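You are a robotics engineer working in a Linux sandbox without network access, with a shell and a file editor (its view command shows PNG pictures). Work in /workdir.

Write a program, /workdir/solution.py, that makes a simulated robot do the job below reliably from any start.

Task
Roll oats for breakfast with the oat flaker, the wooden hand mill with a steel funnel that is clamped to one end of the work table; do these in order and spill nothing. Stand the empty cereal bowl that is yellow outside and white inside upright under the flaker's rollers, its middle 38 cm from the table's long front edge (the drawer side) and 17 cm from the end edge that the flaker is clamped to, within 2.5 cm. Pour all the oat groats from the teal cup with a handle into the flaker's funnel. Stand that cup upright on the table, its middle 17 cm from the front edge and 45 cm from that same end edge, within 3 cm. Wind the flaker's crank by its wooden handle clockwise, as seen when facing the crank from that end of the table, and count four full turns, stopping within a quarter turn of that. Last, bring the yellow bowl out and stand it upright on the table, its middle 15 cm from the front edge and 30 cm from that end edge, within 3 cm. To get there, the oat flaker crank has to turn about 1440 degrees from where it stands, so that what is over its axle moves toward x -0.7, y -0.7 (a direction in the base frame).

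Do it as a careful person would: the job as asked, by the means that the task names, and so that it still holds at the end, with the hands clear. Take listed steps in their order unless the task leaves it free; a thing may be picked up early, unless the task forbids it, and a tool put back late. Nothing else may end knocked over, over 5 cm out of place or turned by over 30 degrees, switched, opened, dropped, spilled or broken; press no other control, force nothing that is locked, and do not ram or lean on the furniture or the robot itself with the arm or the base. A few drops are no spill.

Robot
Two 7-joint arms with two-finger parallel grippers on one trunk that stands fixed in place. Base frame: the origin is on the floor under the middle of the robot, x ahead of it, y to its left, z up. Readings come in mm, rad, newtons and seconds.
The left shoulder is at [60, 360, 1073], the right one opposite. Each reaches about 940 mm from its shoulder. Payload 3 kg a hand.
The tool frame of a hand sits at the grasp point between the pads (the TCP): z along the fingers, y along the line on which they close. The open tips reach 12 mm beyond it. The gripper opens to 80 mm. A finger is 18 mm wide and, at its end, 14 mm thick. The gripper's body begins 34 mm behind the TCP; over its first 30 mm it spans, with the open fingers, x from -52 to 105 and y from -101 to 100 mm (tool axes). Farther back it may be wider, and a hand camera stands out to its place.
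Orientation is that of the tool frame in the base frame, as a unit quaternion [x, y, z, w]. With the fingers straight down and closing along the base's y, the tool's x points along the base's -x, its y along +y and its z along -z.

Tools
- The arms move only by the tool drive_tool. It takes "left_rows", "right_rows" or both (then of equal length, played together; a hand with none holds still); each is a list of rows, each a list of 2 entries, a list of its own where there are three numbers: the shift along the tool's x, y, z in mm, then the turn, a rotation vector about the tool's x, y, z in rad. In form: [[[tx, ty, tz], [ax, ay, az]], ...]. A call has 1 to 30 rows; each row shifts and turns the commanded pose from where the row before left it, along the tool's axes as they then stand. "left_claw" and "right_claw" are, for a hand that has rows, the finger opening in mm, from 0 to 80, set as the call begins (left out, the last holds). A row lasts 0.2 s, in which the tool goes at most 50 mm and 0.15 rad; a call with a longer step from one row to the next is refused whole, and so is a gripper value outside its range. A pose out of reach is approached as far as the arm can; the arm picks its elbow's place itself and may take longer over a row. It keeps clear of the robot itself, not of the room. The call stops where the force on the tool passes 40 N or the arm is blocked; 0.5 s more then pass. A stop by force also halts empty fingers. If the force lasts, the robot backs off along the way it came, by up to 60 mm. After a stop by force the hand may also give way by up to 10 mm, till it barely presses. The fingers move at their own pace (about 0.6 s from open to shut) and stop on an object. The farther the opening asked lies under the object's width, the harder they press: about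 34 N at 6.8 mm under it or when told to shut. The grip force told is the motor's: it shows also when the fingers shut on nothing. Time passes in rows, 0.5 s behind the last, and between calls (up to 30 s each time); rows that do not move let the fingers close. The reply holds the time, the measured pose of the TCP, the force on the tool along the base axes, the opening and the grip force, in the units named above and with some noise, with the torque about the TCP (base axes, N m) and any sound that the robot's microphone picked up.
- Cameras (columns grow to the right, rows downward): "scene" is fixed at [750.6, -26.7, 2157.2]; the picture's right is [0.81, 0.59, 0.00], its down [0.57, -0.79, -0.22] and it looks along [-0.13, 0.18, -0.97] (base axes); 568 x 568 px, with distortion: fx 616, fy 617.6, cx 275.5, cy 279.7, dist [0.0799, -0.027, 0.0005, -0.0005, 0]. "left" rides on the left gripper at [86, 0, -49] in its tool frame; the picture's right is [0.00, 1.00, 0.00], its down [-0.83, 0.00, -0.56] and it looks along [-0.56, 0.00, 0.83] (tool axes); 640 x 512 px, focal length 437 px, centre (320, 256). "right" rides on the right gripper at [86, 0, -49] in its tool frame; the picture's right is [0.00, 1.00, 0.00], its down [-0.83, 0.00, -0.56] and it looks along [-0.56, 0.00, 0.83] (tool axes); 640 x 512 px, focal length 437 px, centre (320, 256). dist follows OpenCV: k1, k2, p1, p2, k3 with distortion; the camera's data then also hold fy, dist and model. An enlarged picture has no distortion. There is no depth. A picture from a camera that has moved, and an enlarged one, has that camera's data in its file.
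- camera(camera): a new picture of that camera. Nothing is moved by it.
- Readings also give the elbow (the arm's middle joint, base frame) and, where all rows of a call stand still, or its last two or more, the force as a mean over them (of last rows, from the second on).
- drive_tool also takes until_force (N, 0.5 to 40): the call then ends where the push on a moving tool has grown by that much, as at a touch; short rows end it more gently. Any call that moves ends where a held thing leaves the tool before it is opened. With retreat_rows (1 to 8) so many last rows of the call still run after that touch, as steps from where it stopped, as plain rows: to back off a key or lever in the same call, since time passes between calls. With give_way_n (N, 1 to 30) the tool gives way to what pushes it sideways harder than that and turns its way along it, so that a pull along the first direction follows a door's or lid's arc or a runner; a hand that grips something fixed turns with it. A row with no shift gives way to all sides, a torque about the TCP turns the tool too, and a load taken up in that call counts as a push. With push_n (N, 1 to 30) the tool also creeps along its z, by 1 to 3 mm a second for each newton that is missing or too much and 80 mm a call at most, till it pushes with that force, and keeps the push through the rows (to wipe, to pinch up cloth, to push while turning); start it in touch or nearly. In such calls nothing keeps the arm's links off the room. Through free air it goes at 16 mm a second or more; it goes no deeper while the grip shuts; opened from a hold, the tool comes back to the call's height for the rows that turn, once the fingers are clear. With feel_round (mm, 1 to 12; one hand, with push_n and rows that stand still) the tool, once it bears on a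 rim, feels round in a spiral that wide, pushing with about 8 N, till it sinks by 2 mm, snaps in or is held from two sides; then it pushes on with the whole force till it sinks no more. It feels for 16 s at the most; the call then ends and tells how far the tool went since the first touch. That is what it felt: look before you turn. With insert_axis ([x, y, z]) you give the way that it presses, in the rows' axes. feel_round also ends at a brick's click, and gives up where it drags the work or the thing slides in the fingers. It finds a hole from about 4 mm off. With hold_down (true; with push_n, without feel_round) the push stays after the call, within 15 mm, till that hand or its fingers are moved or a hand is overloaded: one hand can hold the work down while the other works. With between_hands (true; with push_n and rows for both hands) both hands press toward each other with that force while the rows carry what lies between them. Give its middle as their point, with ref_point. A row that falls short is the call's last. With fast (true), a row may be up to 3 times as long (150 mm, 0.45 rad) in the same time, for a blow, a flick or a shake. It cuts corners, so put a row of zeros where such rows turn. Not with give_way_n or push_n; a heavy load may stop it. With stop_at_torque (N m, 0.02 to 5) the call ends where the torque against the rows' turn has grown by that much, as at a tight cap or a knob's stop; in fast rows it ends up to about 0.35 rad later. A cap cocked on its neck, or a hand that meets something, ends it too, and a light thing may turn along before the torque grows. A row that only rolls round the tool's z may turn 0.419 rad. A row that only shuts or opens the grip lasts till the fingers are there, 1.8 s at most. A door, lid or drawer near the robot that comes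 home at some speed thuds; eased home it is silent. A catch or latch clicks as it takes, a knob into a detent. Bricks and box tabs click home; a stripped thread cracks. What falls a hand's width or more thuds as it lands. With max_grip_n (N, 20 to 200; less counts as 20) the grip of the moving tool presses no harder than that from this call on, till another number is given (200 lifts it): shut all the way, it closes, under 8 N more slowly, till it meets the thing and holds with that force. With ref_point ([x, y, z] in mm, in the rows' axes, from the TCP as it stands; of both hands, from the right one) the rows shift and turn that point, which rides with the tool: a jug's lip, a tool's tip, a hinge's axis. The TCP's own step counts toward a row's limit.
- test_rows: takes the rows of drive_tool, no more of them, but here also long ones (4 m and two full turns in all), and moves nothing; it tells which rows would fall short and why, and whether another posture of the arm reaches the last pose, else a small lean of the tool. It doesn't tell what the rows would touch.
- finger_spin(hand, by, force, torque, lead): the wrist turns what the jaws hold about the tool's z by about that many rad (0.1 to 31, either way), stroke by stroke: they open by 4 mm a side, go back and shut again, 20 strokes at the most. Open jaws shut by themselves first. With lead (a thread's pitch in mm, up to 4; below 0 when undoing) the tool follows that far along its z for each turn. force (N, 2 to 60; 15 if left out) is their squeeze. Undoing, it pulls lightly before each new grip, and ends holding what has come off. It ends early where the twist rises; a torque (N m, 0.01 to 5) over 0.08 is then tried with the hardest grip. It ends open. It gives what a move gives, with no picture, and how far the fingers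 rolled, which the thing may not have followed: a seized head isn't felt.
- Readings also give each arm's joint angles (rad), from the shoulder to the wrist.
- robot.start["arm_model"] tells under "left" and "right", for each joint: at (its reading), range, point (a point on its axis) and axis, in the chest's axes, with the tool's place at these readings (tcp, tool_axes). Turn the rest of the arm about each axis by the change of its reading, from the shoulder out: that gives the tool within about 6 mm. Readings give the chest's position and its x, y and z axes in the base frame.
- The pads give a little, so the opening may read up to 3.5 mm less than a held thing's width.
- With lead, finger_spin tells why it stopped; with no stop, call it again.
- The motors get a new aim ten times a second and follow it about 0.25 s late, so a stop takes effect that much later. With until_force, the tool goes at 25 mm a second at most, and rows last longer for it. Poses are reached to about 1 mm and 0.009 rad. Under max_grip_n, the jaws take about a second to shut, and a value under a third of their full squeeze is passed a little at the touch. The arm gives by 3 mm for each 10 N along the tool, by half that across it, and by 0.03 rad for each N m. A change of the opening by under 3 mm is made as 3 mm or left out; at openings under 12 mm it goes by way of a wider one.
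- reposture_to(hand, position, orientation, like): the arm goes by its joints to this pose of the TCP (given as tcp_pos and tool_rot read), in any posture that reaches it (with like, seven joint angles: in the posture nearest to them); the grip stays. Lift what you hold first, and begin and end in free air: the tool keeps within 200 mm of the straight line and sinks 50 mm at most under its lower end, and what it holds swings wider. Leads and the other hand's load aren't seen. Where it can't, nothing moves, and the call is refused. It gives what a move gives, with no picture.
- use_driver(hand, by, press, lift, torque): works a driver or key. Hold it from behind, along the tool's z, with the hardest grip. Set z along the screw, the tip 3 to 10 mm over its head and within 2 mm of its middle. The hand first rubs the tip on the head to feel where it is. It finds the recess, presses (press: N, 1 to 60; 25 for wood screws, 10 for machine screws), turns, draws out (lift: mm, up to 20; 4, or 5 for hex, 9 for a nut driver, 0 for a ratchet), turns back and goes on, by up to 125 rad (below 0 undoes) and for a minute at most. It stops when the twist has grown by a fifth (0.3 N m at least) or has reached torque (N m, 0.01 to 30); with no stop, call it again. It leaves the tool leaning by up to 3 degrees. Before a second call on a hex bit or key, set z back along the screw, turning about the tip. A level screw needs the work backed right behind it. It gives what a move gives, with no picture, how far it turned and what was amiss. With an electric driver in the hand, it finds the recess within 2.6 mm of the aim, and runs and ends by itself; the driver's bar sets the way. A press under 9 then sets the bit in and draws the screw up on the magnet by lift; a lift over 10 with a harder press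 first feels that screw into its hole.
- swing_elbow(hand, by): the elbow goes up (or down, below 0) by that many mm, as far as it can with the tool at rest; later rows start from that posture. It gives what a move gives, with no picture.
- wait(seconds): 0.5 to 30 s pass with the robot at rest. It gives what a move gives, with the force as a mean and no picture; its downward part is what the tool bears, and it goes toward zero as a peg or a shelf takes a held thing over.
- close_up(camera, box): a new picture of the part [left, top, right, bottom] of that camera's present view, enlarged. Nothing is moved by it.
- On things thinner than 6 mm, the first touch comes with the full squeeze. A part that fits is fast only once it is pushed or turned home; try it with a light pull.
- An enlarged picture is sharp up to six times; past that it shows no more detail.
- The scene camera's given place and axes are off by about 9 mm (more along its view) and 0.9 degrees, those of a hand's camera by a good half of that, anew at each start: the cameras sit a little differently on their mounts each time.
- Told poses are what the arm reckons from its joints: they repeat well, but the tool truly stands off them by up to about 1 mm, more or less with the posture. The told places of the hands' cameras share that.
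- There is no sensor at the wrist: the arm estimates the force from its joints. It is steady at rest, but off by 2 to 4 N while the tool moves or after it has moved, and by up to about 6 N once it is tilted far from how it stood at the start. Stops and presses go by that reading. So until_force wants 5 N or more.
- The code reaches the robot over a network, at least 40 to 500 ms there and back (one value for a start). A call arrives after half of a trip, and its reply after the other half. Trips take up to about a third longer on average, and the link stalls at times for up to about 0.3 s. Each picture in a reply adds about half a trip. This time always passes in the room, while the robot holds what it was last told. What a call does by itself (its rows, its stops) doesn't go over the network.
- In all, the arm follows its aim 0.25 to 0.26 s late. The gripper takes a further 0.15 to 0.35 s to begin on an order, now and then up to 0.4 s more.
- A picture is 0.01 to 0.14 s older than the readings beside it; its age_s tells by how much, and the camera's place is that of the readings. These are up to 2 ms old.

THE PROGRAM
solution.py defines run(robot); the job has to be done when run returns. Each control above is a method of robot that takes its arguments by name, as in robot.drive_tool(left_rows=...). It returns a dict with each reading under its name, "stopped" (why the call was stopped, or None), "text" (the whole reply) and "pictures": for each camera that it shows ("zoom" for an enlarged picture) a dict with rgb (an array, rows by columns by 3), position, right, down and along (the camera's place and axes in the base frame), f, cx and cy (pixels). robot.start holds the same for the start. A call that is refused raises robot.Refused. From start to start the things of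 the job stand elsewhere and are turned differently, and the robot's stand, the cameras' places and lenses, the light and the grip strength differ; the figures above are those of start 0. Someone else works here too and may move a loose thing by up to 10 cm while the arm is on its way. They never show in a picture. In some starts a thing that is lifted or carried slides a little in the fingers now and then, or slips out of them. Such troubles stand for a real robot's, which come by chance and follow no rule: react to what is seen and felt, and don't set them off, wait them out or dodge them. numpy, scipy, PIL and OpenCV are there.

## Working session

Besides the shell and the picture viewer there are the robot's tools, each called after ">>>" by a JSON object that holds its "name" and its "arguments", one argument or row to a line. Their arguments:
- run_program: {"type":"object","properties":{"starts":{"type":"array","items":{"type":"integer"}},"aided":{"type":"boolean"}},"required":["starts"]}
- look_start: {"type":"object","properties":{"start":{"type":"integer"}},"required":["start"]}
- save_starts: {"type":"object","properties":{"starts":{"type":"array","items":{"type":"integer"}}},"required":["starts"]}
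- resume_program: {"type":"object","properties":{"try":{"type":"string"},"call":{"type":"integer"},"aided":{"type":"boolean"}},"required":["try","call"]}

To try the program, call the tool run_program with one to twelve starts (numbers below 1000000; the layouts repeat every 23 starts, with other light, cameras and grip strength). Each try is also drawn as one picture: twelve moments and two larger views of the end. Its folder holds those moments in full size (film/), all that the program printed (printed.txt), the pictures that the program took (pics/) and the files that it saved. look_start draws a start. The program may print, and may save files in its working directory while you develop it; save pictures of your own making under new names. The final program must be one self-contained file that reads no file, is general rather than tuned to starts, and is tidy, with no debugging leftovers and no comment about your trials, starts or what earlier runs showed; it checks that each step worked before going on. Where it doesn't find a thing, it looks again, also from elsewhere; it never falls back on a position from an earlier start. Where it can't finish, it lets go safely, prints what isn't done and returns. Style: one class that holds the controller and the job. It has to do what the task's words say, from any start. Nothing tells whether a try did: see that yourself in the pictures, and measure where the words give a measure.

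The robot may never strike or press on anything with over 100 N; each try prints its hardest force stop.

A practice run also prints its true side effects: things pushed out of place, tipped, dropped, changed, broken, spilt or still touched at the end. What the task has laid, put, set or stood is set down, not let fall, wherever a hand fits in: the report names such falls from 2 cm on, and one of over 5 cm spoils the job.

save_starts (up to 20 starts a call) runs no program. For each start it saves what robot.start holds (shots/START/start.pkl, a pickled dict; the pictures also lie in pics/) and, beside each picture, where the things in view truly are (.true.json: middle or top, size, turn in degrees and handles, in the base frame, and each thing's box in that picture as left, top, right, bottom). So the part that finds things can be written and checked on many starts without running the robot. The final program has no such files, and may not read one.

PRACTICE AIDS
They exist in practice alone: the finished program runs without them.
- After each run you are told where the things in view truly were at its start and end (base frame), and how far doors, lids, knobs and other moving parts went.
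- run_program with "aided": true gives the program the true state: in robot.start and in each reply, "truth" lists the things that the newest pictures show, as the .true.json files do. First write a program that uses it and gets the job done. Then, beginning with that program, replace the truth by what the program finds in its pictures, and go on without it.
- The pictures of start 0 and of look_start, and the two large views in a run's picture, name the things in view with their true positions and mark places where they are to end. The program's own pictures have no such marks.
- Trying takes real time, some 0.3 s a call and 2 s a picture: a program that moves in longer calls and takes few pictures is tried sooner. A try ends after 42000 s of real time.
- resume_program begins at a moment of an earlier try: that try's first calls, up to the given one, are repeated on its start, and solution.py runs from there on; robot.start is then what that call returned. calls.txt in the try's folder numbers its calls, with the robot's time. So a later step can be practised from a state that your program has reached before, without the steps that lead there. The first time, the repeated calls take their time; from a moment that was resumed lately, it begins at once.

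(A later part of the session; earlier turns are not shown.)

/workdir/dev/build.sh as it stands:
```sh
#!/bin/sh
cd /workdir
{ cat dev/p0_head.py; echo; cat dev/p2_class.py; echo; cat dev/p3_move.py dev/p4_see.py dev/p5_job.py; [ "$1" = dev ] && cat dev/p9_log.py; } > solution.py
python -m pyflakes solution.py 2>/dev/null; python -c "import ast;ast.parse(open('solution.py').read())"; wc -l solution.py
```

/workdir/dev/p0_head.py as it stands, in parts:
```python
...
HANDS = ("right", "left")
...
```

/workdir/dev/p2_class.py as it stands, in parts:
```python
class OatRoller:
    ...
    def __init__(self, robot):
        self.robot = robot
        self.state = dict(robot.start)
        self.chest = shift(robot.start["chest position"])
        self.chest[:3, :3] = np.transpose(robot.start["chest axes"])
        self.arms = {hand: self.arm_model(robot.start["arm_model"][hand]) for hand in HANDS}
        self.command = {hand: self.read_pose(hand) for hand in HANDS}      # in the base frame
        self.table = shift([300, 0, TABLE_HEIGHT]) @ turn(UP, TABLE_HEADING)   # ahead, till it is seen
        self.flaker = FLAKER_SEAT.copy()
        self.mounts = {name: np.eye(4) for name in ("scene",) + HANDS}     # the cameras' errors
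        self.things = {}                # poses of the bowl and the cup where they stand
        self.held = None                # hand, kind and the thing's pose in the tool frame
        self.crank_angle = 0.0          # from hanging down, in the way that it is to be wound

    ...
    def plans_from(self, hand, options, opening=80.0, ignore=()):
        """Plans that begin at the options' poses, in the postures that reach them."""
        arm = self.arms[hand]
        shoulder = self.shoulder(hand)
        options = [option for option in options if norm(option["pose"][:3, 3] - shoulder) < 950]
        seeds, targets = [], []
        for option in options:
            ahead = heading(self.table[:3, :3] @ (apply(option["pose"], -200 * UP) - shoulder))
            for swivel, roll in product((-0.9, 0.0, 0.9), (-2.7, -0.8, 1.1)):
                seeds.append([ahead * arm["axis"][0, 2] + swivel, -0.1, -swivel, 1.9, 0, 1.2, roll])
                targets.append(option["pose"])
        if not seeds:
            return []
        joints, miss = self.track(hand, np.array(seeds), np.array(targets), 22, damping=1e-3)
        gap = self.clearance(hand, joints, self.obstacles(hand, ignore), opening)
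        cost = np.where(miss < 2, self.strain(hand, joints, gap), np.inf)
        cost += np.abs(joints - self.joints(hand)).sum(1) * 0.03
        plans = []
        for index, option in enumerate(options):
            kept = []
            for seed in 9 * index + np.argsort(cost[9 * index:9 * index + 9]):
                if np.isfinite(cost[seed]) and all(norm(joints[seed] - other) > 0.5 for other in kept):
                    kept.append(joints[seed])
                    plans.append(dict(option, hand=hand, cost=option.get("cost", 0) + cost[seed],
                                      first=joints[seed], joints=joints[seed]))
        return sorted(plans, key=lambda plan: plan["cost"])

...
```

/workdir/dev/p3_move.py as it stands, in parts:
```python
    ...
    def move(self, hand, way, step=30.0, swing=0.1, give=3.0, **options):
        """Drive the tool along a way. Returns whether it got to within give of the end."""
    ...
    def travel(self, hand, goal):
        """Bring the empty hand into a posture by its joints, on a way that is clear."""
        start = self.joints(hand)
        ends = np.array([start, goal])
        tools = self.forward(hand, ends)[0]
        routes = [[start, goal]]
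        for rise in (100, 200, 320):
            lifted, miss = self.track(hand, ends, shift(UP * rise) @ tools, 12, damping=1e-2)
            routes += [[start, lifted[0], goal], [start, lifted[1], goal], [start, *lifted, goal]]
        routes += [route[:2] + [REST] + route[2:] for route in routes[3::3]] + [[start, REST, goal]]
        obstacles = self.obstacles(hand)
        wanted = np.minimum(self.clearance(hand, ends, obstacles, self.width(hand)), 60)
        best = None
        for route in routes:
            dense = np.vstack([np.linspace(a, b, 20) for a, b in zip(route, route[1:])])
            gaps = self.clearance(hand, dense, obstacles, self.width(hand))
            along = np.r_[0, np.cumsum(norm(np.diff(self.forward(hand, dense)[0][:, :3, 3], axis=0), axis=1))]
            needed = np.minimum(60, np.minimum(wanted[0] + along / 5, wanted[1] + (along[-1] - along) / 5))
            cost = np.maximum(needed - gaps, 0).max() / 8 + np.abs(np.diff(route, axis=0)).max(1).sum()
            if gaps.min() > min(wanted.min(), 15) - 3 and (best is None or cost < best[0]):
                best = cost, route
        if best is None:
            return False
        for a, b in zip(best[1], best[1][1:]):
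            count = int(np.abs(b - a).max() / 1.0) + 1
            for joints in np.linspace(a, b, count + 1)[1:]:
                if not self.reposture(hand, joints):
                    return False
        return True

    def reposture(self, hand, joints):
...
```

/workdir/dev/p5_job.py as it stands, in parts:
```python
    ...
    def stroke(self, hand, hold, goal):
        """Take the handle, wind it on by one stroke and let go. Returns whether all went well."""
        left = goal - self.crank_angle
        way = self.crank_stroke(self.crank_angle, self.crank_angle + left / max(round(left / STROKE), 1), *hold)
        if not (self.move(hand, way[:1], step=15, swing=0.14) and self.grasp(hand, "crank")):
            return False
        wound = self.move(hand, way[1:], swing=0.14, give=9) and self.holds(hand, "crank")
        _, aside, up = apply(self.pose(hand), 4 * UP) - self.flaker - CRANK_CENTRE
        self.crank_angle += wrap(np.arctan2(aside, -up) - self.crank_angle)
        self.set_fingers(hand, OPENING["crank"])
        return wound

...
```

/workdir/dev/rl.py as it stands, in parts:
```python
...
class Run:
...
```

```bash
cd /workdir; ls runs/009_start1; cat runs/009_start1/dev.txt | cut -c1-260
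```

```text
calls.txt
dev.txt
film
film.png
log.pkl
pics
printed.txt
solution.py
#6 t4 funnel scene [(0.53, [68.0, 320.0]), (0.26, [132.0, 356.0]), (0.13, [180.0, -4.0])]
#10 t10 funnel left [(0.83, [80.0, 392.0]), (0.18, [84.0, 434.0])]
#16 t18 adjust 5 {'table': 0.9, 'flaker': 0.99, 'hand': 0.98} [233.8 -50.  900.5] -45.14 [ 79.5 399.    0. ] TABLE ERR [ 0.9 -0.4  0.5] -0.14 FLAKER ERR [ 1.3 -1.6  0.5]
#18 t20 adjust 6 {'table': 0.92, 'flaker': 0.99, 'hand': 0.98} [233.9 -49.7 899.6] -45.17 [ 79.7 399.3   0. ] TABLE ERR [ 0.8 -0.1 -0.4] -0.17 FLAKER ERR [ 1.7 -1.  -0.4]
#20 t23 sight scene bowl True 0.75 (157.5,111.5,0.0 h0 t0.0)  TRUE [158.  108.7  30. ] h-93 t0 ERR [ 0.6  2.2 -0.6]
#20 t23 sight scene cup True 0.99 (282.0,102.5,0.0 h90 t0.0)  TRUE [284.6 122.1  35. ] h90 t0 ERR [-1.5  2.9 -0.4]
#20 t23 plan transfer ('left', 1.16, '(170.0,380.0,0.0 h30 t0.0)') 4s
#25 t36 sight left bowl True 1.00 (158.5,109.5,0.0 h0 t0.0)  TRUE [158.  108.7  30. ] h-93 t0 ERR [ 1.6  0.2 -0.6]
#27 t38 sight left bowl True 1.00 (158.5,109.5,0.0 h0 t0.0)  TRUE [158.  108.7  30. ] h-93 t0 ERR [ 1.6  0.2 -0.6]
#29 t42 grasp left bowl True 3.0 23.0 [1.2, -0.1, 4.9]
#32 t44 held bowl 0.39 w3.0 (156.1,109.5,32.7 h0 t1.1) -> (151.9,113.2,29.7 h2 t2.5)  TRUE [153.8 111.5  63. ] h-87 t3 ERR [-0.7  2.4 -3.9]
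#35 t48 held bowl 0.82 w3.0 (169.8,379.5,34.0 h30 t0.1) -> (163.9,373.4,34.2 h34 t1.8)  TRUE [166.5 378.8  64. ] h-58 t3 ERR [-0.2 -5.3 -0.4]
   #37 t51.3 drive_tool stopped in row 10 (left hand): the force on the tool changed by as much as was asked; the commanded pose now lies on the row's line, as far along as the tool got
#37 t51 move short lower left [-0.3  0.2 11.3] [-0.8, -0.6, 0.9] w 3.0
#40 t55 sight left bowl True 1.00 (173.6,385.4,0.0 h30 t0.0)  TRUE [173.6 384.4  30. ] h-62 t0 ERR [ 2.   0.4 -0.6]
#45 t62 sight scene bowl True 0.77 (170.0,384.0,0.0 h0 t0.0)  TRUE [173.6 384.4  30. ] h-62 t0 ERR [-1.7 -1.1 -0.6]
#45 t62 sight scene cup True 0.98 (281.5,102.5,0.0 h90 t0.0)  TRUE [284.6 122.1  35. ] h90 t0 ERR [-2.   2.9 -0.4]
#46 t62 sight scene bowl True 0.77 (170.0,384.0,0.0 h0 t0.0)  TRUE [173.6 384.4  30. ] h-62 t0 ERR [-1.7 -1.1 -0.6]
#46 t62 sight scene cup True 0.98 (281.5,102.5,0.0 h90 t0.0)  TRUE [284.6 122.1  35. ] h90 t0 ERR [-2.   2.9 -0.4]
#46 t62 plan pour ('right', 3.03, '(455.0,161.3,0.0 h120 t0.0)') 4s
#50 t75 sight right cup True 0.99 (283.5,101.5,0.0 h94 t0.0)  TRUE [284.6 122.1  35. ] h90 t0 ERR [-1.6  1.9 -0.4]
#52 t77 sight right cup True 1.00 (280.5,99.5,0.0 h90 t0.0)  TRUE [284.6 122.1  35. ] h90 t0 ERR [-3.  -0.1 -0.4]
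#54 t82 grasp right cup True 67.5 22.8 [0.9, 1.5, 1.3]
#57 t83 held cup 0.94 w67.5 (280.9,99.6,34.9 h90 t0.1) -> (280.0,103.0,37.3 h90 t2.6)  TRUE [281.8 120.7  70. ] h88 t1 ERR [-1.5  3.4  2.8]
#60 t90 held cup 0.89 w67.5 (121.6,381.5,328.2 h120 t0.2) -> (122.4,378.5,330.4 h121 t3.9)  TRUE [114.2 400.  359. ] h118 t3 ERR [-1.9  0.6  4.5]
#67 t108 groats 0.000
#68 t113 tip_out True
#70 t113 held cup 0.82 w67.5 (122.0,377.7,331.0 h121 t4.3) -> (125.1,376.6,331.6 h122 t5.8)  TRUE [114.9 399.3 360. ] h118 t3 ERR [-1.9 -0.2  3.7]
#73 t120 held cup 0.92 w67.5 (456.3,160.3,36.3 h120 t0.3) -> (454.2,160.9,38.6 h118 t2.9)  TRUE [447.2 180.1  68. ] h116 t3 ERR [-1.2 -0.7  6.1]
   #75 t123.6 drive_tool stopped in row 8 (right hand): the force on the tool changed by as much as was asked; the commanded pose now lies on the row's line, as far along as the tool got
#75 t124 move short lower right [ 1.1 -0.4 17.4] [-0.8, 1.5, 2.5] w 67.5
   #76 t124.8 drive_tool stopped in row 3 (right hand): the force on the tool changed by as much as was asked; the commanded pose now lies on the row's line, as far along as the tool got
#76 t125 move short lower right [ 0.9  0.1 16.1] [-0.6, 2.3, 0.8] w 67.2
#79 t128 sight right cup True 1.00 (454.7,161.8,0.0 h122 t0.0)  TRUE [446.5 179.4  35. ] h118 t0 ERR [-3.   0.8 -0.4]
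#82 t133 sight scene bowl True 0.77 (170.0,384.0,0.0 h0 t0.0)  TRUE [173.6 384.4  30. ] h-62 t0 ERR [-1.7 -1.1 -0.6]
#82 t133 sight scene cup True 0.99 (457.0,163.0,0.0 h122 t0.0)  TRUE [446.5 179.4  35. ] h118 t0 ERR [-0.7  2.1 -0.4]
#83 t133 sight scene bowl True 0.76 (170.0,384.0,0.0 h0 t0.0)  TRUE [173.6 384.4  30. ] h-62 t0 ERR [-1.7 -1.1 -0.6]
#83 t133 sight scene cup True 0.99 (457.0,163.0,0.0 h122 t0.0)  TRUE [446.5 179.4  35. ] h118 t0 ERR [-0.7  2.1 -0.4]
#84 t133 sight scene bowl True 0.77 (170.0,384.0,0.0 h0 t0.0)  TRUE [173.6 384.4  30. ] h-62 t0 ERR [-1.7 -1.1 -0.6]
#84 t133 sight scene cup True 0.99 (457.0,163.0,0.0 h122 t0.0)  TRUE [446.5 179.4  35. ] h118 t0 ERR [-0.7  2.1 -0.4]
#86 t139 crank seen left 3.0 0.89 0.0
#87 t141 plan wind ('left', 6.46, array([-120.,   45.])) 2s
#95 t158 stroke True 64.1 26.4 off [-0.6  3.4  0.6] F [  1.   10.9 -20.6] w 26.4
#99 t166 stroke True 124.1 27.0 off [0.2 0.3 0.1] F [  3.6   2.9 -13.9] w 27.0
#103 t175 stroke True 182.1 26.7 off [0.2 3.4 0.4] F [ 3.6 13.5 -2.7] w 27.0
#107 t184 stroke True 240.3 27.0 off [0.7 1.7 2.7] F [2.1 4.9 6. ] w 27.0
#111 t192 stroke True 298.9 27.3 off [ 0.5 -0.2  2.8] F [-0.3  2.7  5.9] w 27.3
#115 t201 stroke True 357.3 27.0 off [ 0.3 -3.1  0.3] F [-3.  -6.4 -1.2] w 27.0
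#119 t210 stroke True 415.6 26.7 off [ 0.1 -1.  -3.6] F [ -2.1  -1.8 -14.2] w 26.7
#123 t218 stroke True 475.7 27.0 off [0.1 1.5 0. ] F [  2.1   8.4 -13.8] w 27.0
#127 t228 stroke True 534.1 27.3 off [-0.4  3.5 -0.7] F [ 3.  12.4 -4.7] w 27.0
#131 t236 stroke True 593.1 27.0 off [0.3 1.2 2.4] F [2.5 8.1 4.8] w 27.0
#135 t244 stroke True 653.1 27.0 off [0.6 0.2 1.6] F [1.1 4.1 4.9] w 27.0
#139 t253 stroke True 712.0 27.3 off [ 0.2 -3.1  0.3] F [-3.2 -6.7  4.6] w 27.3
#143 t262 stroke True 770.4 27.0 off [ 0.5 -2.  -4.1] F [  0.8   0.8 -16.5] w 27.0
#147 t271 stroke True 830.8 27.0 off [-0.5  1.8 -0.6] F [  0.1   7.9 -12.5] w 27.0
#151 t280 stroke True 889.7 27.0 off [-0.1  4.  -1.4] F [ 2.2 13.2 -4.9] w 26.7
#155 t288 stroke True 949.6 27.0 off [0.8 1.3 2.4] F [2.1 6.5 4.8] w 27.0
#159 t296 stroke True 1010.7 27.0 off [0.3 0.2 1.1] F [1.  2.4 3.9] w 27.0
#163 t305 stroke True 1070.6 27.3 off [ 0.  -3.1  1.3] F [-2.3 -5.9  4.5] w 27.0
#167 t315 stroke True 1133.0 27.3 off [ 0.   1.3 -0.2] F [ -0.1   4.  -18.9] w 27.0
#171 t325 stroke True 1195.4 26.7 off [-0.3  1.2  1.3] F [  2.4   6.8 -14.9] w 27.0
#175 t334 stroke True 1255.1 27.0 off [0.2 3.9 1.1] F [ 8.3 13.6  1.2] w 27.0
#179 t342 stroke True 1316.4 27.0 off [0.2 1.7 1.6] F [2.1 8.6 4.4] w 27.0
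#183 t351 stroke True 1379.0 27.0 off [0.3 1.2 2.1] F [3.3 1.6 4.8] w 27.0
#187 t360 stroke True 1441.6 27.0 off [-0.2 -2.4  0.3] F [-3.  -6.8  0.7] w 27.3
#194 t369 crank seen left 1444.6 0.90 1441.1
#196 t371 sight scene bowl True 0.68 (175.0,391.0,0.0 h0 t0.0)  TRUE [173.6 384.4  30. ] h-62 t0 ERR [ 3.4  5.9 -0.6]
#196 t371 sight scene cup True 0.99 (457.0,163.0,0.0 h122 t0.0)  TRUE [446.5 179.4  35. ] h118 t0 ERR [-0.7  2.1 -0.4]
#197 t371 sight scene bowl True 0.68 (175.0,391.0,0.0 h0 t0.0)  TRUE [173.6 384.4  30. ] h-62 t0 ERR [ 3.4  5.9 -0.6]
#197 t371 sight scene cup True 0.99 (457.0,163.0,0.0 h122 t0.0)  TRUE [446.5 179.4  35. ] h118 t0 ERR [-0.7  2.1 -0.4]
#197 t371 plan transfer ('right', 0.61, '(300.0,150.0,0.0 h30 t0.0)') 1s
#201 t380 sight right bowl True 0.84 (172.6,385.4,0.0 h30 t0.0)  TRUE [173.6 384.4  30. ] h-62 t0 ERR [ 1.   0.4 -0.6]
#203 t381 sight right bowl True 0.86 (172.6,385.4,0.0 h30 t0.0)  TRUE [173.6 384.4  30. ] h-62 t0 ERR [ 1.   0.4 -0.6]
#205 t386 grasp right bowl True 5.4 22.6 [0.1, 3.1, 4.3]
#208 t387 held bowl 0.78 w5.4 (172.8,384.6,33.0 h30 t0.6) -> (176.0,383.8,29.1 h33 t4.8)  TRUE [174.3 382.3  59. ] h-63 t4 ERR [ 1.3  1.7 -0.5]
#211 t392 held bowl 0.47 w5.4 (299.6,149.8,35.3 h30 t0.2) -> (298.0,151.7,32.1 h30 t1.3)  TRUE [300.2 147.6  65. ] h-65 t6 ERR [-0.6  3.7 -3.5]
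   #213 t395.6 drive_tool stopped in row 10 (right hand): the force on the tool changed by as much as was asked; the commanded pose now lies on the row's line, as far along as the tool got
#213 t396 move short lower right [-0.   0.2 10.8] [-0.9, 1.6, -0.1] w 5.4
#216 t399 sight right bowl True 0.84 (297.9,148.4,0.0 h30 t0.0)  TRUE [298.8 147.6  30. ] h-66 t0 ERR [ 0.3 -0.1 -0.6]
#218 t401 sight scene bowl True 0.65 (301.0,150.5,0.0 h0 t0.0)  TRUE [298.8 147.6  30. ] h-66 t0 ERR [ 3.5  1.9 -0.6]
#218 t401 sight scene cup True 0.98 (457.0,163.0,0.0 h122 t0.0)  TRUE [446.5 179.4  35. ] h118 t0 ERR [-0.7  2.1 -0.4]
#219 t401 sight scene bowl True 0.65 (301.0,150.5,0.0 h0 t0.0)  TRUE [298.8 147.6  30. ] h-66 t0 ERR [ 3.5  1.9 -0.6]
#219 t401 sight scene cup True 0.98 (457.0,163.0,0.0 h122 t0.0)  TRUE [446.5 179.4  35. ] h118 t0 ERR [-0.7  2.1 -0.4]
#220 t401 sight scene bowl True 0.65 (301.0,150.5,0.0 h0 t0.0)  TRUE [298.8 147.6  30. ] h-66 t0 ERR [ 3.5  1.9 -0.6]
#220 t401 sight scene cup True 0.98 (457.0,163.0,0.0 h122 t0.0)  TRUE [446.5 179.4  35. ] h118 t0 ERR [-0.7  2.1 -0.4]
#220 t401 end 1082s real
```

View /workdir/runs/009_start1/film.png

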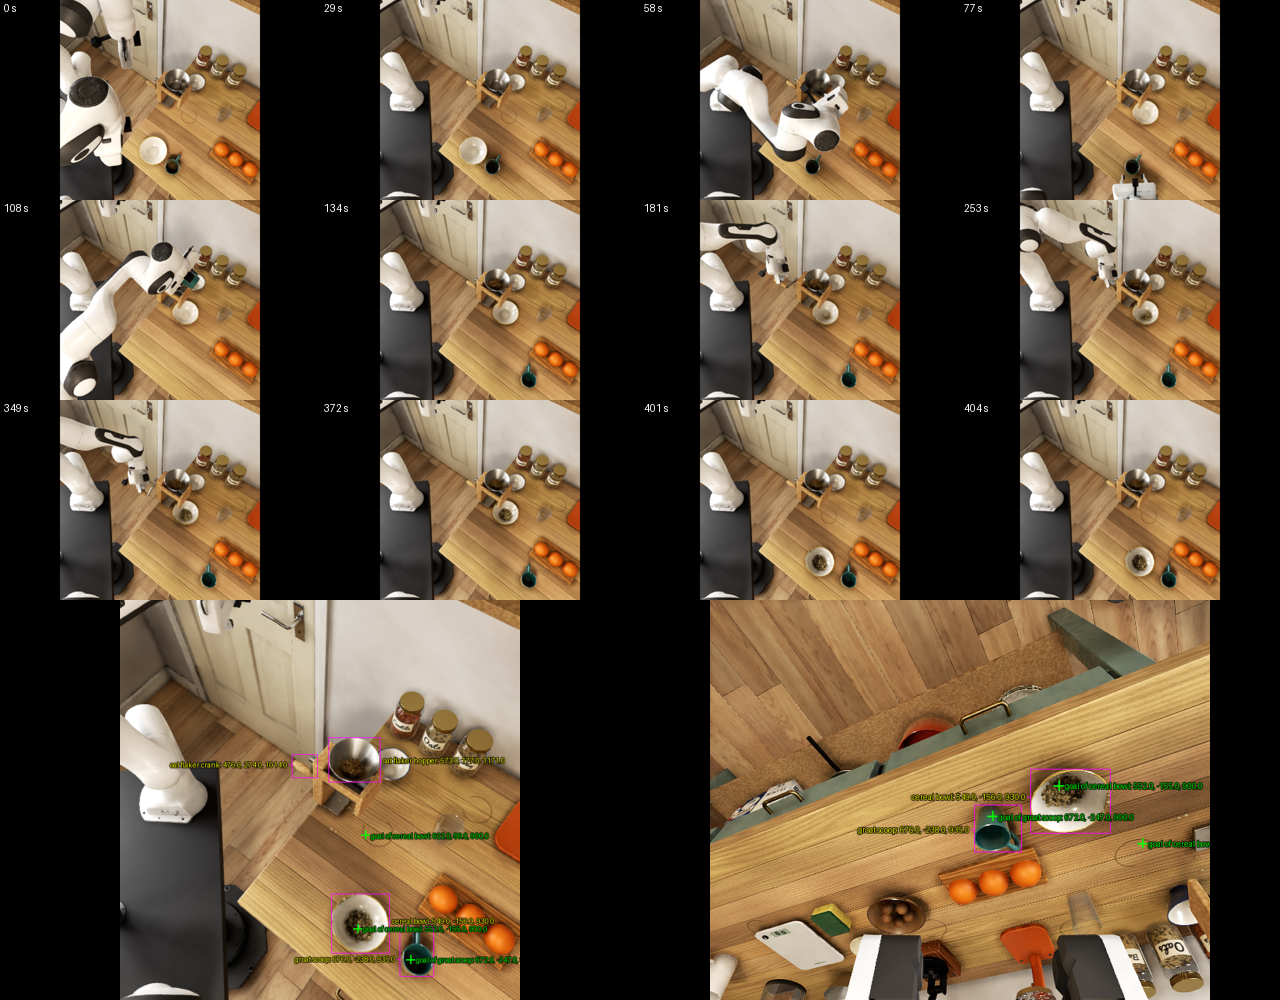

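```bash
cd /workdir && cat runs/009_start2/dev.txt | cut -c1-240 | grep -v "sight scene"
```

```text
#6 t5 funnel scene [(0.8, [104.0, 352.0]), (0.44, [520.0, 540.0]), (0.33, [436.0, 628.0])]
#10 t11 funnel left [(0.74, [90.0, 414.0]), (0.16, [92.0, 456.0])]
#16 t20 adjust 5 {'table': 0.85, 'flaker': 0.95, 'hand': 0.99} [304.8 -49.3 900.3] -44.97 [ 79.3 397.5   0. ] TABLE ERR [0.4 0.1 0.3] 0.03 FLAKER ERR [-0.5 -2.4  0.3]
#18 t23 adjust 6 {'table': 0.87, 'flaker': 0.93, 'hand': 0.98} [305.  -49.3 899.3] -44.96 [ 79.6 397.7   0. ] TABLE ERR [ 0.5  0.3 -0.7] 0.04 FLAKER ERR [-0.1 -1.9 -0.7]
#20 t26 plan transfer ('right', 1.79, '(170.0,380.0,0.0 h-60 t0.0)') 2s
#23 t34 sight right bowl True 0.92 (84.5,178.5,0.0 h0 t0.0)  TRUE [ 84.5 179.4  30. ] h-20 t0 ERR [ 0.4 -0.6 -0.9]
#25 t37 sight right bowl True 0.94 (84.5,178.0,0.0 h0 t0.0)  TRUE [ 84.5 179.4  30. ] h-20 t0 ERR [ 0.4 -1.1 -0.9]
#27 t41 grasp right bowl True 5.9 39.5 [0.6, 3.2, 3.2]
#30 t43 held bowl 0.66 w5.5 (85.1,177.7,31.8 h0 t1.0) -> (80.5,175.1,27.8 h3 t3.7)  TRUE [ 85.2 175.8  60. ] h-18 t3 ERR [-5.8 -1.7 -3.1]
#33 t47 held bowl 0.70 w5.5 (171.4,379.4,34.8 h-60 t0.4) -> (176.2,382.1,33.1 h-61 t5.4)  TRUE [173.6 380.2  58. ] h-82 t5 ERR [ 2.4 -0.5  4.1]
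   #35 t51.1 drive_tool stopped in row 7 (right hand): the force on the tool changed by as much as was asked; the commanded pose now lies on the row's line, as far along as the tool got
#35 t51 move short lower right [ 0.  -0.3 18.4] [0.8, -0.5, -2.7] w 5.5
   #36 t52.6 drive_tool stopped in row 4 (right hand): the force on the tool changed by as much as was asked; the commanded pose now lies on the row's line, as far along as the tool got
#36 t53 move short lower right [ 1.  -0.3 17.8] [1.1, 0.0, -0.5] w 5.5
#39 t56 sight right bowl True 1.00 (167.7,375.4,0.0 h-60 t0.0)  TRUE [167.9 377.4  30. ] h-77 t0 ERR [ 0.1 -1.6 -0.9]
#43 t61 plan pour ('right', 3.16, '(451.7,160.2,0.0 h100 t0.0)') 4s
#47 t74 sight right cup True 0.95 (478.5,20.0,0.0 h92 t0.0)  TRUE [479.8  42.9  35. ] h90 t0 ERR [-1.6  1.2 -0.7]
#49 t77 sight right cup True 0.99 (478.0,20.0,0.0 h92 t0.0)  TRUE [479.8  42.9  35. ] h90 t0 ERR [-2.1  1.2 -0.7]
#51 t82 grasp right cup True 67.7 40.0 [0.8, -3.0, 1.5]
#54 t83 held cup 0.81 w67.7 (477.7,20.2,34.3 h92 t0.2) -> (481.5,26.2,33.4 h91 t8.6)  TRUE [478.4  42.9  69. ] h90 t0 ERR [-1.7  5.6 -0.5]
#57 t91 held cup 0.87 w67.7 (116.6,372.3,327.5 h106 t0.4) -> (118.0,368.3,331.1 h106 t3.8)  TRUE [113.5 389.4 363. ] h105 t8 ERR [0.5 2.6 2.3]
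#64 t111 groats 0.000
#65 t116 tip_out True
#67 t116 held cup 0.89 w67.7 (118.0,367.1,330.8 h106 t4.0) -> (121.9,362.7,333.9 h108 t5.4)  TRUE [113.5 388.  363. ] h106 t9 ERR [1.3 0.6 2.9]
#70 t124 held cup 0.88 w67.7 (452.5,159.3,34.5 h100 t0.2) -> (450.9,161.4,30.7 h98 t2.7)  TRUE [447.2 184.3  65. ] h98 t7 ERR [-0.9  1.1 -0.3]
   #72 t127.8 drive_tool stopped in row 8 (right hand): the force on the tool changed by as much as was asked; the commanded pose now lies on the row's line, as far along as the tool got
#72 t128 move short lower right [ 0.5 -0.5 15.3] [-0.1, -0.8, -1.0] w 67.7
   #73 t129.2 drive_tool stopped in row 3 (right hand): the force on the tool changed by as much as was asked; the commanded pose now lies on the row's line, as far along as the tool got
#73 t129 move short lower right [ 0.4 -0.6 15.3] [0.6, -1.0, -0.8] w 67.7
#76 t133 sight right cup True 1.00 (449.2,162.5,0.0 h110 t0.0)  TRUE [445.1 183.6  35. ] h107 t0 ERR [-3.5  1.5 -0.7]
#83 t144 crank seen left 3.0 0.89 0.0
#84 t146 plan wind ('left', 3.91, array([-105.,   45.])) 2s
#92 t164 stroke True 63.0 26.6 off [ 0.2  1.9 -0.9] F [ -0.    8.6 -18.6] w 26.6
#96 t175 stroke True 122.7 27.0 off [0.6 1.3 0.1] F [-1.4 11.6 -7.8] w 27.0
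#100 t184 stroke True 181.2 27.0 off [-0.   2.6 -0.9] F [ 0.2 13.2 -5.9] w 27.0
#104 t193 stroke True 239.7 27.0 off [-0.1  1.8  2.2] F [-2.1  7.4  5.9] w 27.0
#108 t201 stroke True 299.2 27.0 off [ 0.4 -1.3  0.5] F [-1.5 -1.1  0.5] w 27.0
#112 t210 stroke True 358.2 27.0 off [ 0.9 -2.1  0.1] F [-2.5 -2.6  0.8] w 27.0
#116 t219 stroke True 418.8 27.0 off [0.6 0.9 0.1] F [  0.2   6.3 -17.8] w 27.0
#120 t229 stroke True 479.8 27.4 off [-0.1 -0.4  1.5] F [ -1.9   6.2 -11.9] w 27.4
#124 t237 stroke True 538.7 27.0 off [ 0.1  2.2 -0.9] F [ 0.1 12.3 -4.5] w 27.0
#128 t247 stroke True 597.5 27.0 off [0.4 1.6 2. ] F [2.1 8.7 3.1] w 27.0
#132 t255 stroke True 656.9 27.0 off [ 0.  -1.6  1.1] F [-3.5 -0.3  2.1] w 27.0
#136 t264 stroke True 716.2 27.0 off [ 0.2 -2.1 -0.5] F [-1.3 -4.  -0.5] w 27.0
#140 t272 stroke True 776.9 27.0 off [ 0.7  0.8 -0.1] F [ -0.4   4.1 -18.4] w 27.0
#144 t281 stroke True 838.7 27.0 off [ 0.6 -1.   1.9] F [ -3.7   1.5 -14.6] w 27.0
#148 t290 stroke True 897.8 27.0 off [ 0.1  2.2 -1.1] F [ 0.1 11.9 -8.8] w 27.0
#152 t299 stroke True 956.8 27.0 off [0.2 1.8 2.2] F [0.8 9.  3.7] w 27.0
#156 t308 stroke True 1016.5 27.0 off [ 0.4 -1.8  1.2] F [-1.6 -5.5  3.8] w 27.0
#160 t317 stroke True 1076.5 27.4 off [-0.1 -1.6  0.1] F [-4.6 -2.6  0.1] w 27.4
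#164 t326 stroke True 1138.9 27.0 off [0.7 1.9 1.6] F [  0.8   5.  -19.1] w 27.0
#165 t328 MOVE SHORT stroke left [-0.4  0.3  3.3] [0.0, 3.5, -0.8] w 50.0
#165 t328 stroke False 1138.9 27.0 
#171 t337 crank seen left 1144.9 0.86 1139.0
#172 t340 plan wind ('left', 4.87, array([-150.,   45.])) 1s
   #175 reposture_to REFUSED it found no way there; nothing moved
#175 t344 TRAVEL left False 1.16 wind
#178 t349 crank seen left 1143.9 0.86 1139.0
#179 t351 plan wind ('left', 4.87, array([-150.,   45.])) 1s
   #182 reposture_to REFUSED it found no way there; nothing moved
#182 t356 TRAVEL left False 1.16 wind
#185 t360 crank seen left 1144.9 0.86 1139.0
#186 t363 plan wind ('left', 4.87, array([-150.,   45.])) 1s
   #189 reposture_to REFUSED it found no way there; nothing moved
#189 t367 TRAVEL left False 1.16 wind
#192 t372 crank seen left 1144.9 0.87 1139.0
#193 t374 plan wind ('left', 4.87, array([-150.,   45.])) 1s
   #196 reposture_to REFUSED it found no way there; nothing moved
#196 t378 TRAVEL left False 1.16 wind
#199 t383 crank seen left 1143.9 0.86 1139.0
#200 t385 plan wind ('left', 4.87, array([-150.,   45.])) 1s
   #203 reposture_to REFUSED it found no way there; nothing moved
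#203 t390 TRAVEL left False 1.16 wind
#206 t394 crank seen left 1144.9 0.86 1139.0
#207 t396 plan wind ('left', 4.87, array([-150.,   45.])) 1s
   #210 reposture_to REFUSED it found no way there; nothing moved
#210 t401 TRAVEL left False 1.16 wind
#213 t405 crank seen left 1143.9 0.86 1139.0
#214 t408 end 1031s real
```

```bash
cd /workdir && cat > /tmp/t.py <<'E'
exec(open('/workdir/dev/rl.py').read())
R=Run('009_start2')
np.set_printoptions(precision=2)
for n,name,k,rep in R.log:
    if 160<=n<=177 and 'left_joint angles' in rep: print(n,name,{a:np.round(b,2) for a,b in k.items() if a in('like','position')},rep['left_joint angles'],rep['left_tcp_pos'],rep['left_wrist_force'])
print(R.start['arm_model']['left']['range'])
E
python /tmp/t.py; sed -n 172,178p runs/009_start2/calls.txt | cut -c1-400
```

```text
160 drive_tool {} [-0.532, 0.009, 0.372, 2.471, 1.232, 1.157, -1.461] [524.4, 288.3, 976.5] [0.2, 2.5, 0.2]
161 drive_tool {} [-0.635, 0.449, 0.314, 2.269, 1.297, 1.761, -0.913] [525.3, 288.3, 976.5] [-0.8, 6.1, 0.7]
162 drive_tool {} [-0.634, 0.449, 0.314, 2.269, 1.295, 1.759, -0.916] [524.8, 288.0, 975.1] [-2.4, 4.8, 1.3]
163 drive_tool {} [-0.553, 0.106, 0.281, 2.211, 1.079, 1.255, -1.339] [590.0, 352.9, 1024.4] [4.1, 3.0, -19.1]
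164 drive_tool {} [-0.553, 0.108, 0.279, 2.211, 1.08, 1.257, -1.342] [589.5, 353.0, 1024.6] [0.6, 2.3, 0.1]
165 drive_tool {} [-0.658, 0.499, 0.267, 2.016, 1.283, 1.857, -0.721] [589.6, 354.0, 1025.3] [0.0, 3.5, -0.8]
166 drive_tool {} [-0.656, 0.499, 0.269, 2.016, 1.283, 1.855, -0.724] [589.9, 353.6, 1024.8] [-1.2, 5.6, 1.8]
167 drive_tool {} [-0.744, 0.635, 0.194, 1.826, 1.168, 1.983, -0.698] [588.1, 452.0, 1006.4] [-1.2, 2.9, 1.7]
168 reposture_to {'position': array([ 511.14,  416.67, 1206.06]), 'like': array([-0.5 ,  0.02,  0.1 ,  1.76,  0.58,  1.99, -0.65])} [-0.604, 0.014, 0.206, 1.766, 0.581, 1.988, -0.649] [510.8, 416.7, 1206.1] [-2.3, 3.9, -3.7]
169 reposture_to {'position': array([ 341.85,  432.23, 1425.14]), 'like': array([-0.25, -0.6 ,  0.  ,  1.7 ,  0.  ,  2.  , -0.6 ])} [-0.26, -0.602, 0.003, 1.702, 0.007, 2.0, -0.606] [341.4, 431.9, 1425.0] [0.2, 0.5, 0.7]
170 reposture_to {'position': array([ 502.07,  369.28, 1146.54]), 'like': array([-0.32, -0.28, -0.06,  2.31,  0.89,  1.47, -0.69])} [-0.332, -0.276, -0.044, 2.307, 0.892, 1.477, -0.686] [502.1, 368.9, 1146.0] [-0.8, 2.8, 0.5]
172 reposture_to {'position': array([ 341.85,  432.23, 1425.14]), 'like': array([-0.25, -0.6 ,  0.  ,  1.7 ,  0.  ,  2.  , -0.6 ])} [-0.269, -0.602, 0.009, 1.702, 0.005, 1.998, -0.607] [341.9, 432.5, 1424.5] [-1.9, -1.4, -1.1]
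173 drive_tool {} [-0.269, -0.6, 0.01, 1.7, 0.005, 2.0, -0.607] [341.9, 432.0, 1424.7] [-4.0, -2.3, 0.2]
174 reposture_to {'position': array([ 474.58,  309.36, 1275.65]), 'like': array([-0.86, -0.27,  0.46,  1.97,  0.98,  2.05, -0.13])} [-0.801, -0.26, 0.415, 1.972, 0.97, 2.039, -0.12] [474.7, 309.3, 1275.7] [-2.5, 2.6, 0.4]
176 reposture_to {'position': array([ 341.85,  432.23, 1425.14]), 'like': array([-0.25, -0.6 ,  0.  ,  1.7 ,  0.  ,  2.  , -0.6 ])} [-0.265, -0.6, 0.009, 1.7, 0.002, 1.998, -0.607] [341.6, 432.2, 1425.2] [-1.0, -0.2, 1.1]
177 reposture_to {'position': array([ 502.07,  369.28, 1146.54]), 'like': array([-0.32, -0.28, -0.06,  2.31,  0.89,  1.47, -0.69])} [-0.333, -0.276, -0.045, 2.306, 0.895, 1.478, -0.691] [502.4, 369.5, 1146.5] [-2.0, 3.2, -0.6]
[[-2.86234, 2.86234], [-1.72788, 1.72788], [-2.86234, 2.86234], [0.10472, 3.03687], [-2.86234, 2.86234], [-0.57596, 3.12414], [-3.64774, 2.07694]]
172 339.7 s reposture_to
173 341.8 s drive_tool
174 344.0 s reposture_to
175 346.6 s reposture_to
176 348.8 s reposture_to
177 348.9 s camera
178 351.3 s reposture_to
```

```bash
cd /workdir && python - <<'E'
def sub(p,a,b):
    s=open(p).read(); assert s.count(a)==1,(p,a,s.count(a)); open(p,'w').write(s.replace(a,b))
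sub('dev/p2_class.py',"        self.crank_angle = 0.0 ","        self.denied = {hand: [] for hand in HANDS}                         # postures that were not reached\n        self.crank_angle = 0.0 ")
sub('dev/p2_class.py',"        cost += np.abs(joints - self.joints(hand)).sum(1) * 0.03\n","        cost += np.abs(joints - self.joints(hand)).sum(1) * 0.03\n        for posture in self.denied[hand]:\n            cost += 5 * (norm(joints - posture, axis=1) < 0.6)\n")
sub('dev/p3_move.py','''        if best is None:
            return False
        for a, b in zip(best[1], best[1][1:]):
            count = int(np.abs(b - a).max() / 1.0) + 1
            for joints in np.linspace(a, b, count + 1)[1:]:
                if not self.reposture(hand, joints):
                    return False
        return True
''','''        if best and all(self.reposture(hand, joints) for a, b in zip(best[1], best[1][1:])
                        for joints in np.linspace(a, b, int(np.abs(b - a).max()) + 2)[1:]):
            return True
        self.denied[hand].append(goal)
        return False
''')
sub('dev/p5_job.py',"self.move(hand, way[:1], step=15, swing=0.14)","self.move(hand, way[:1], step=15, swing=0.14, give=7)")
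E
sh dev/build.sh dev
```

```text
1331 solution.py
```

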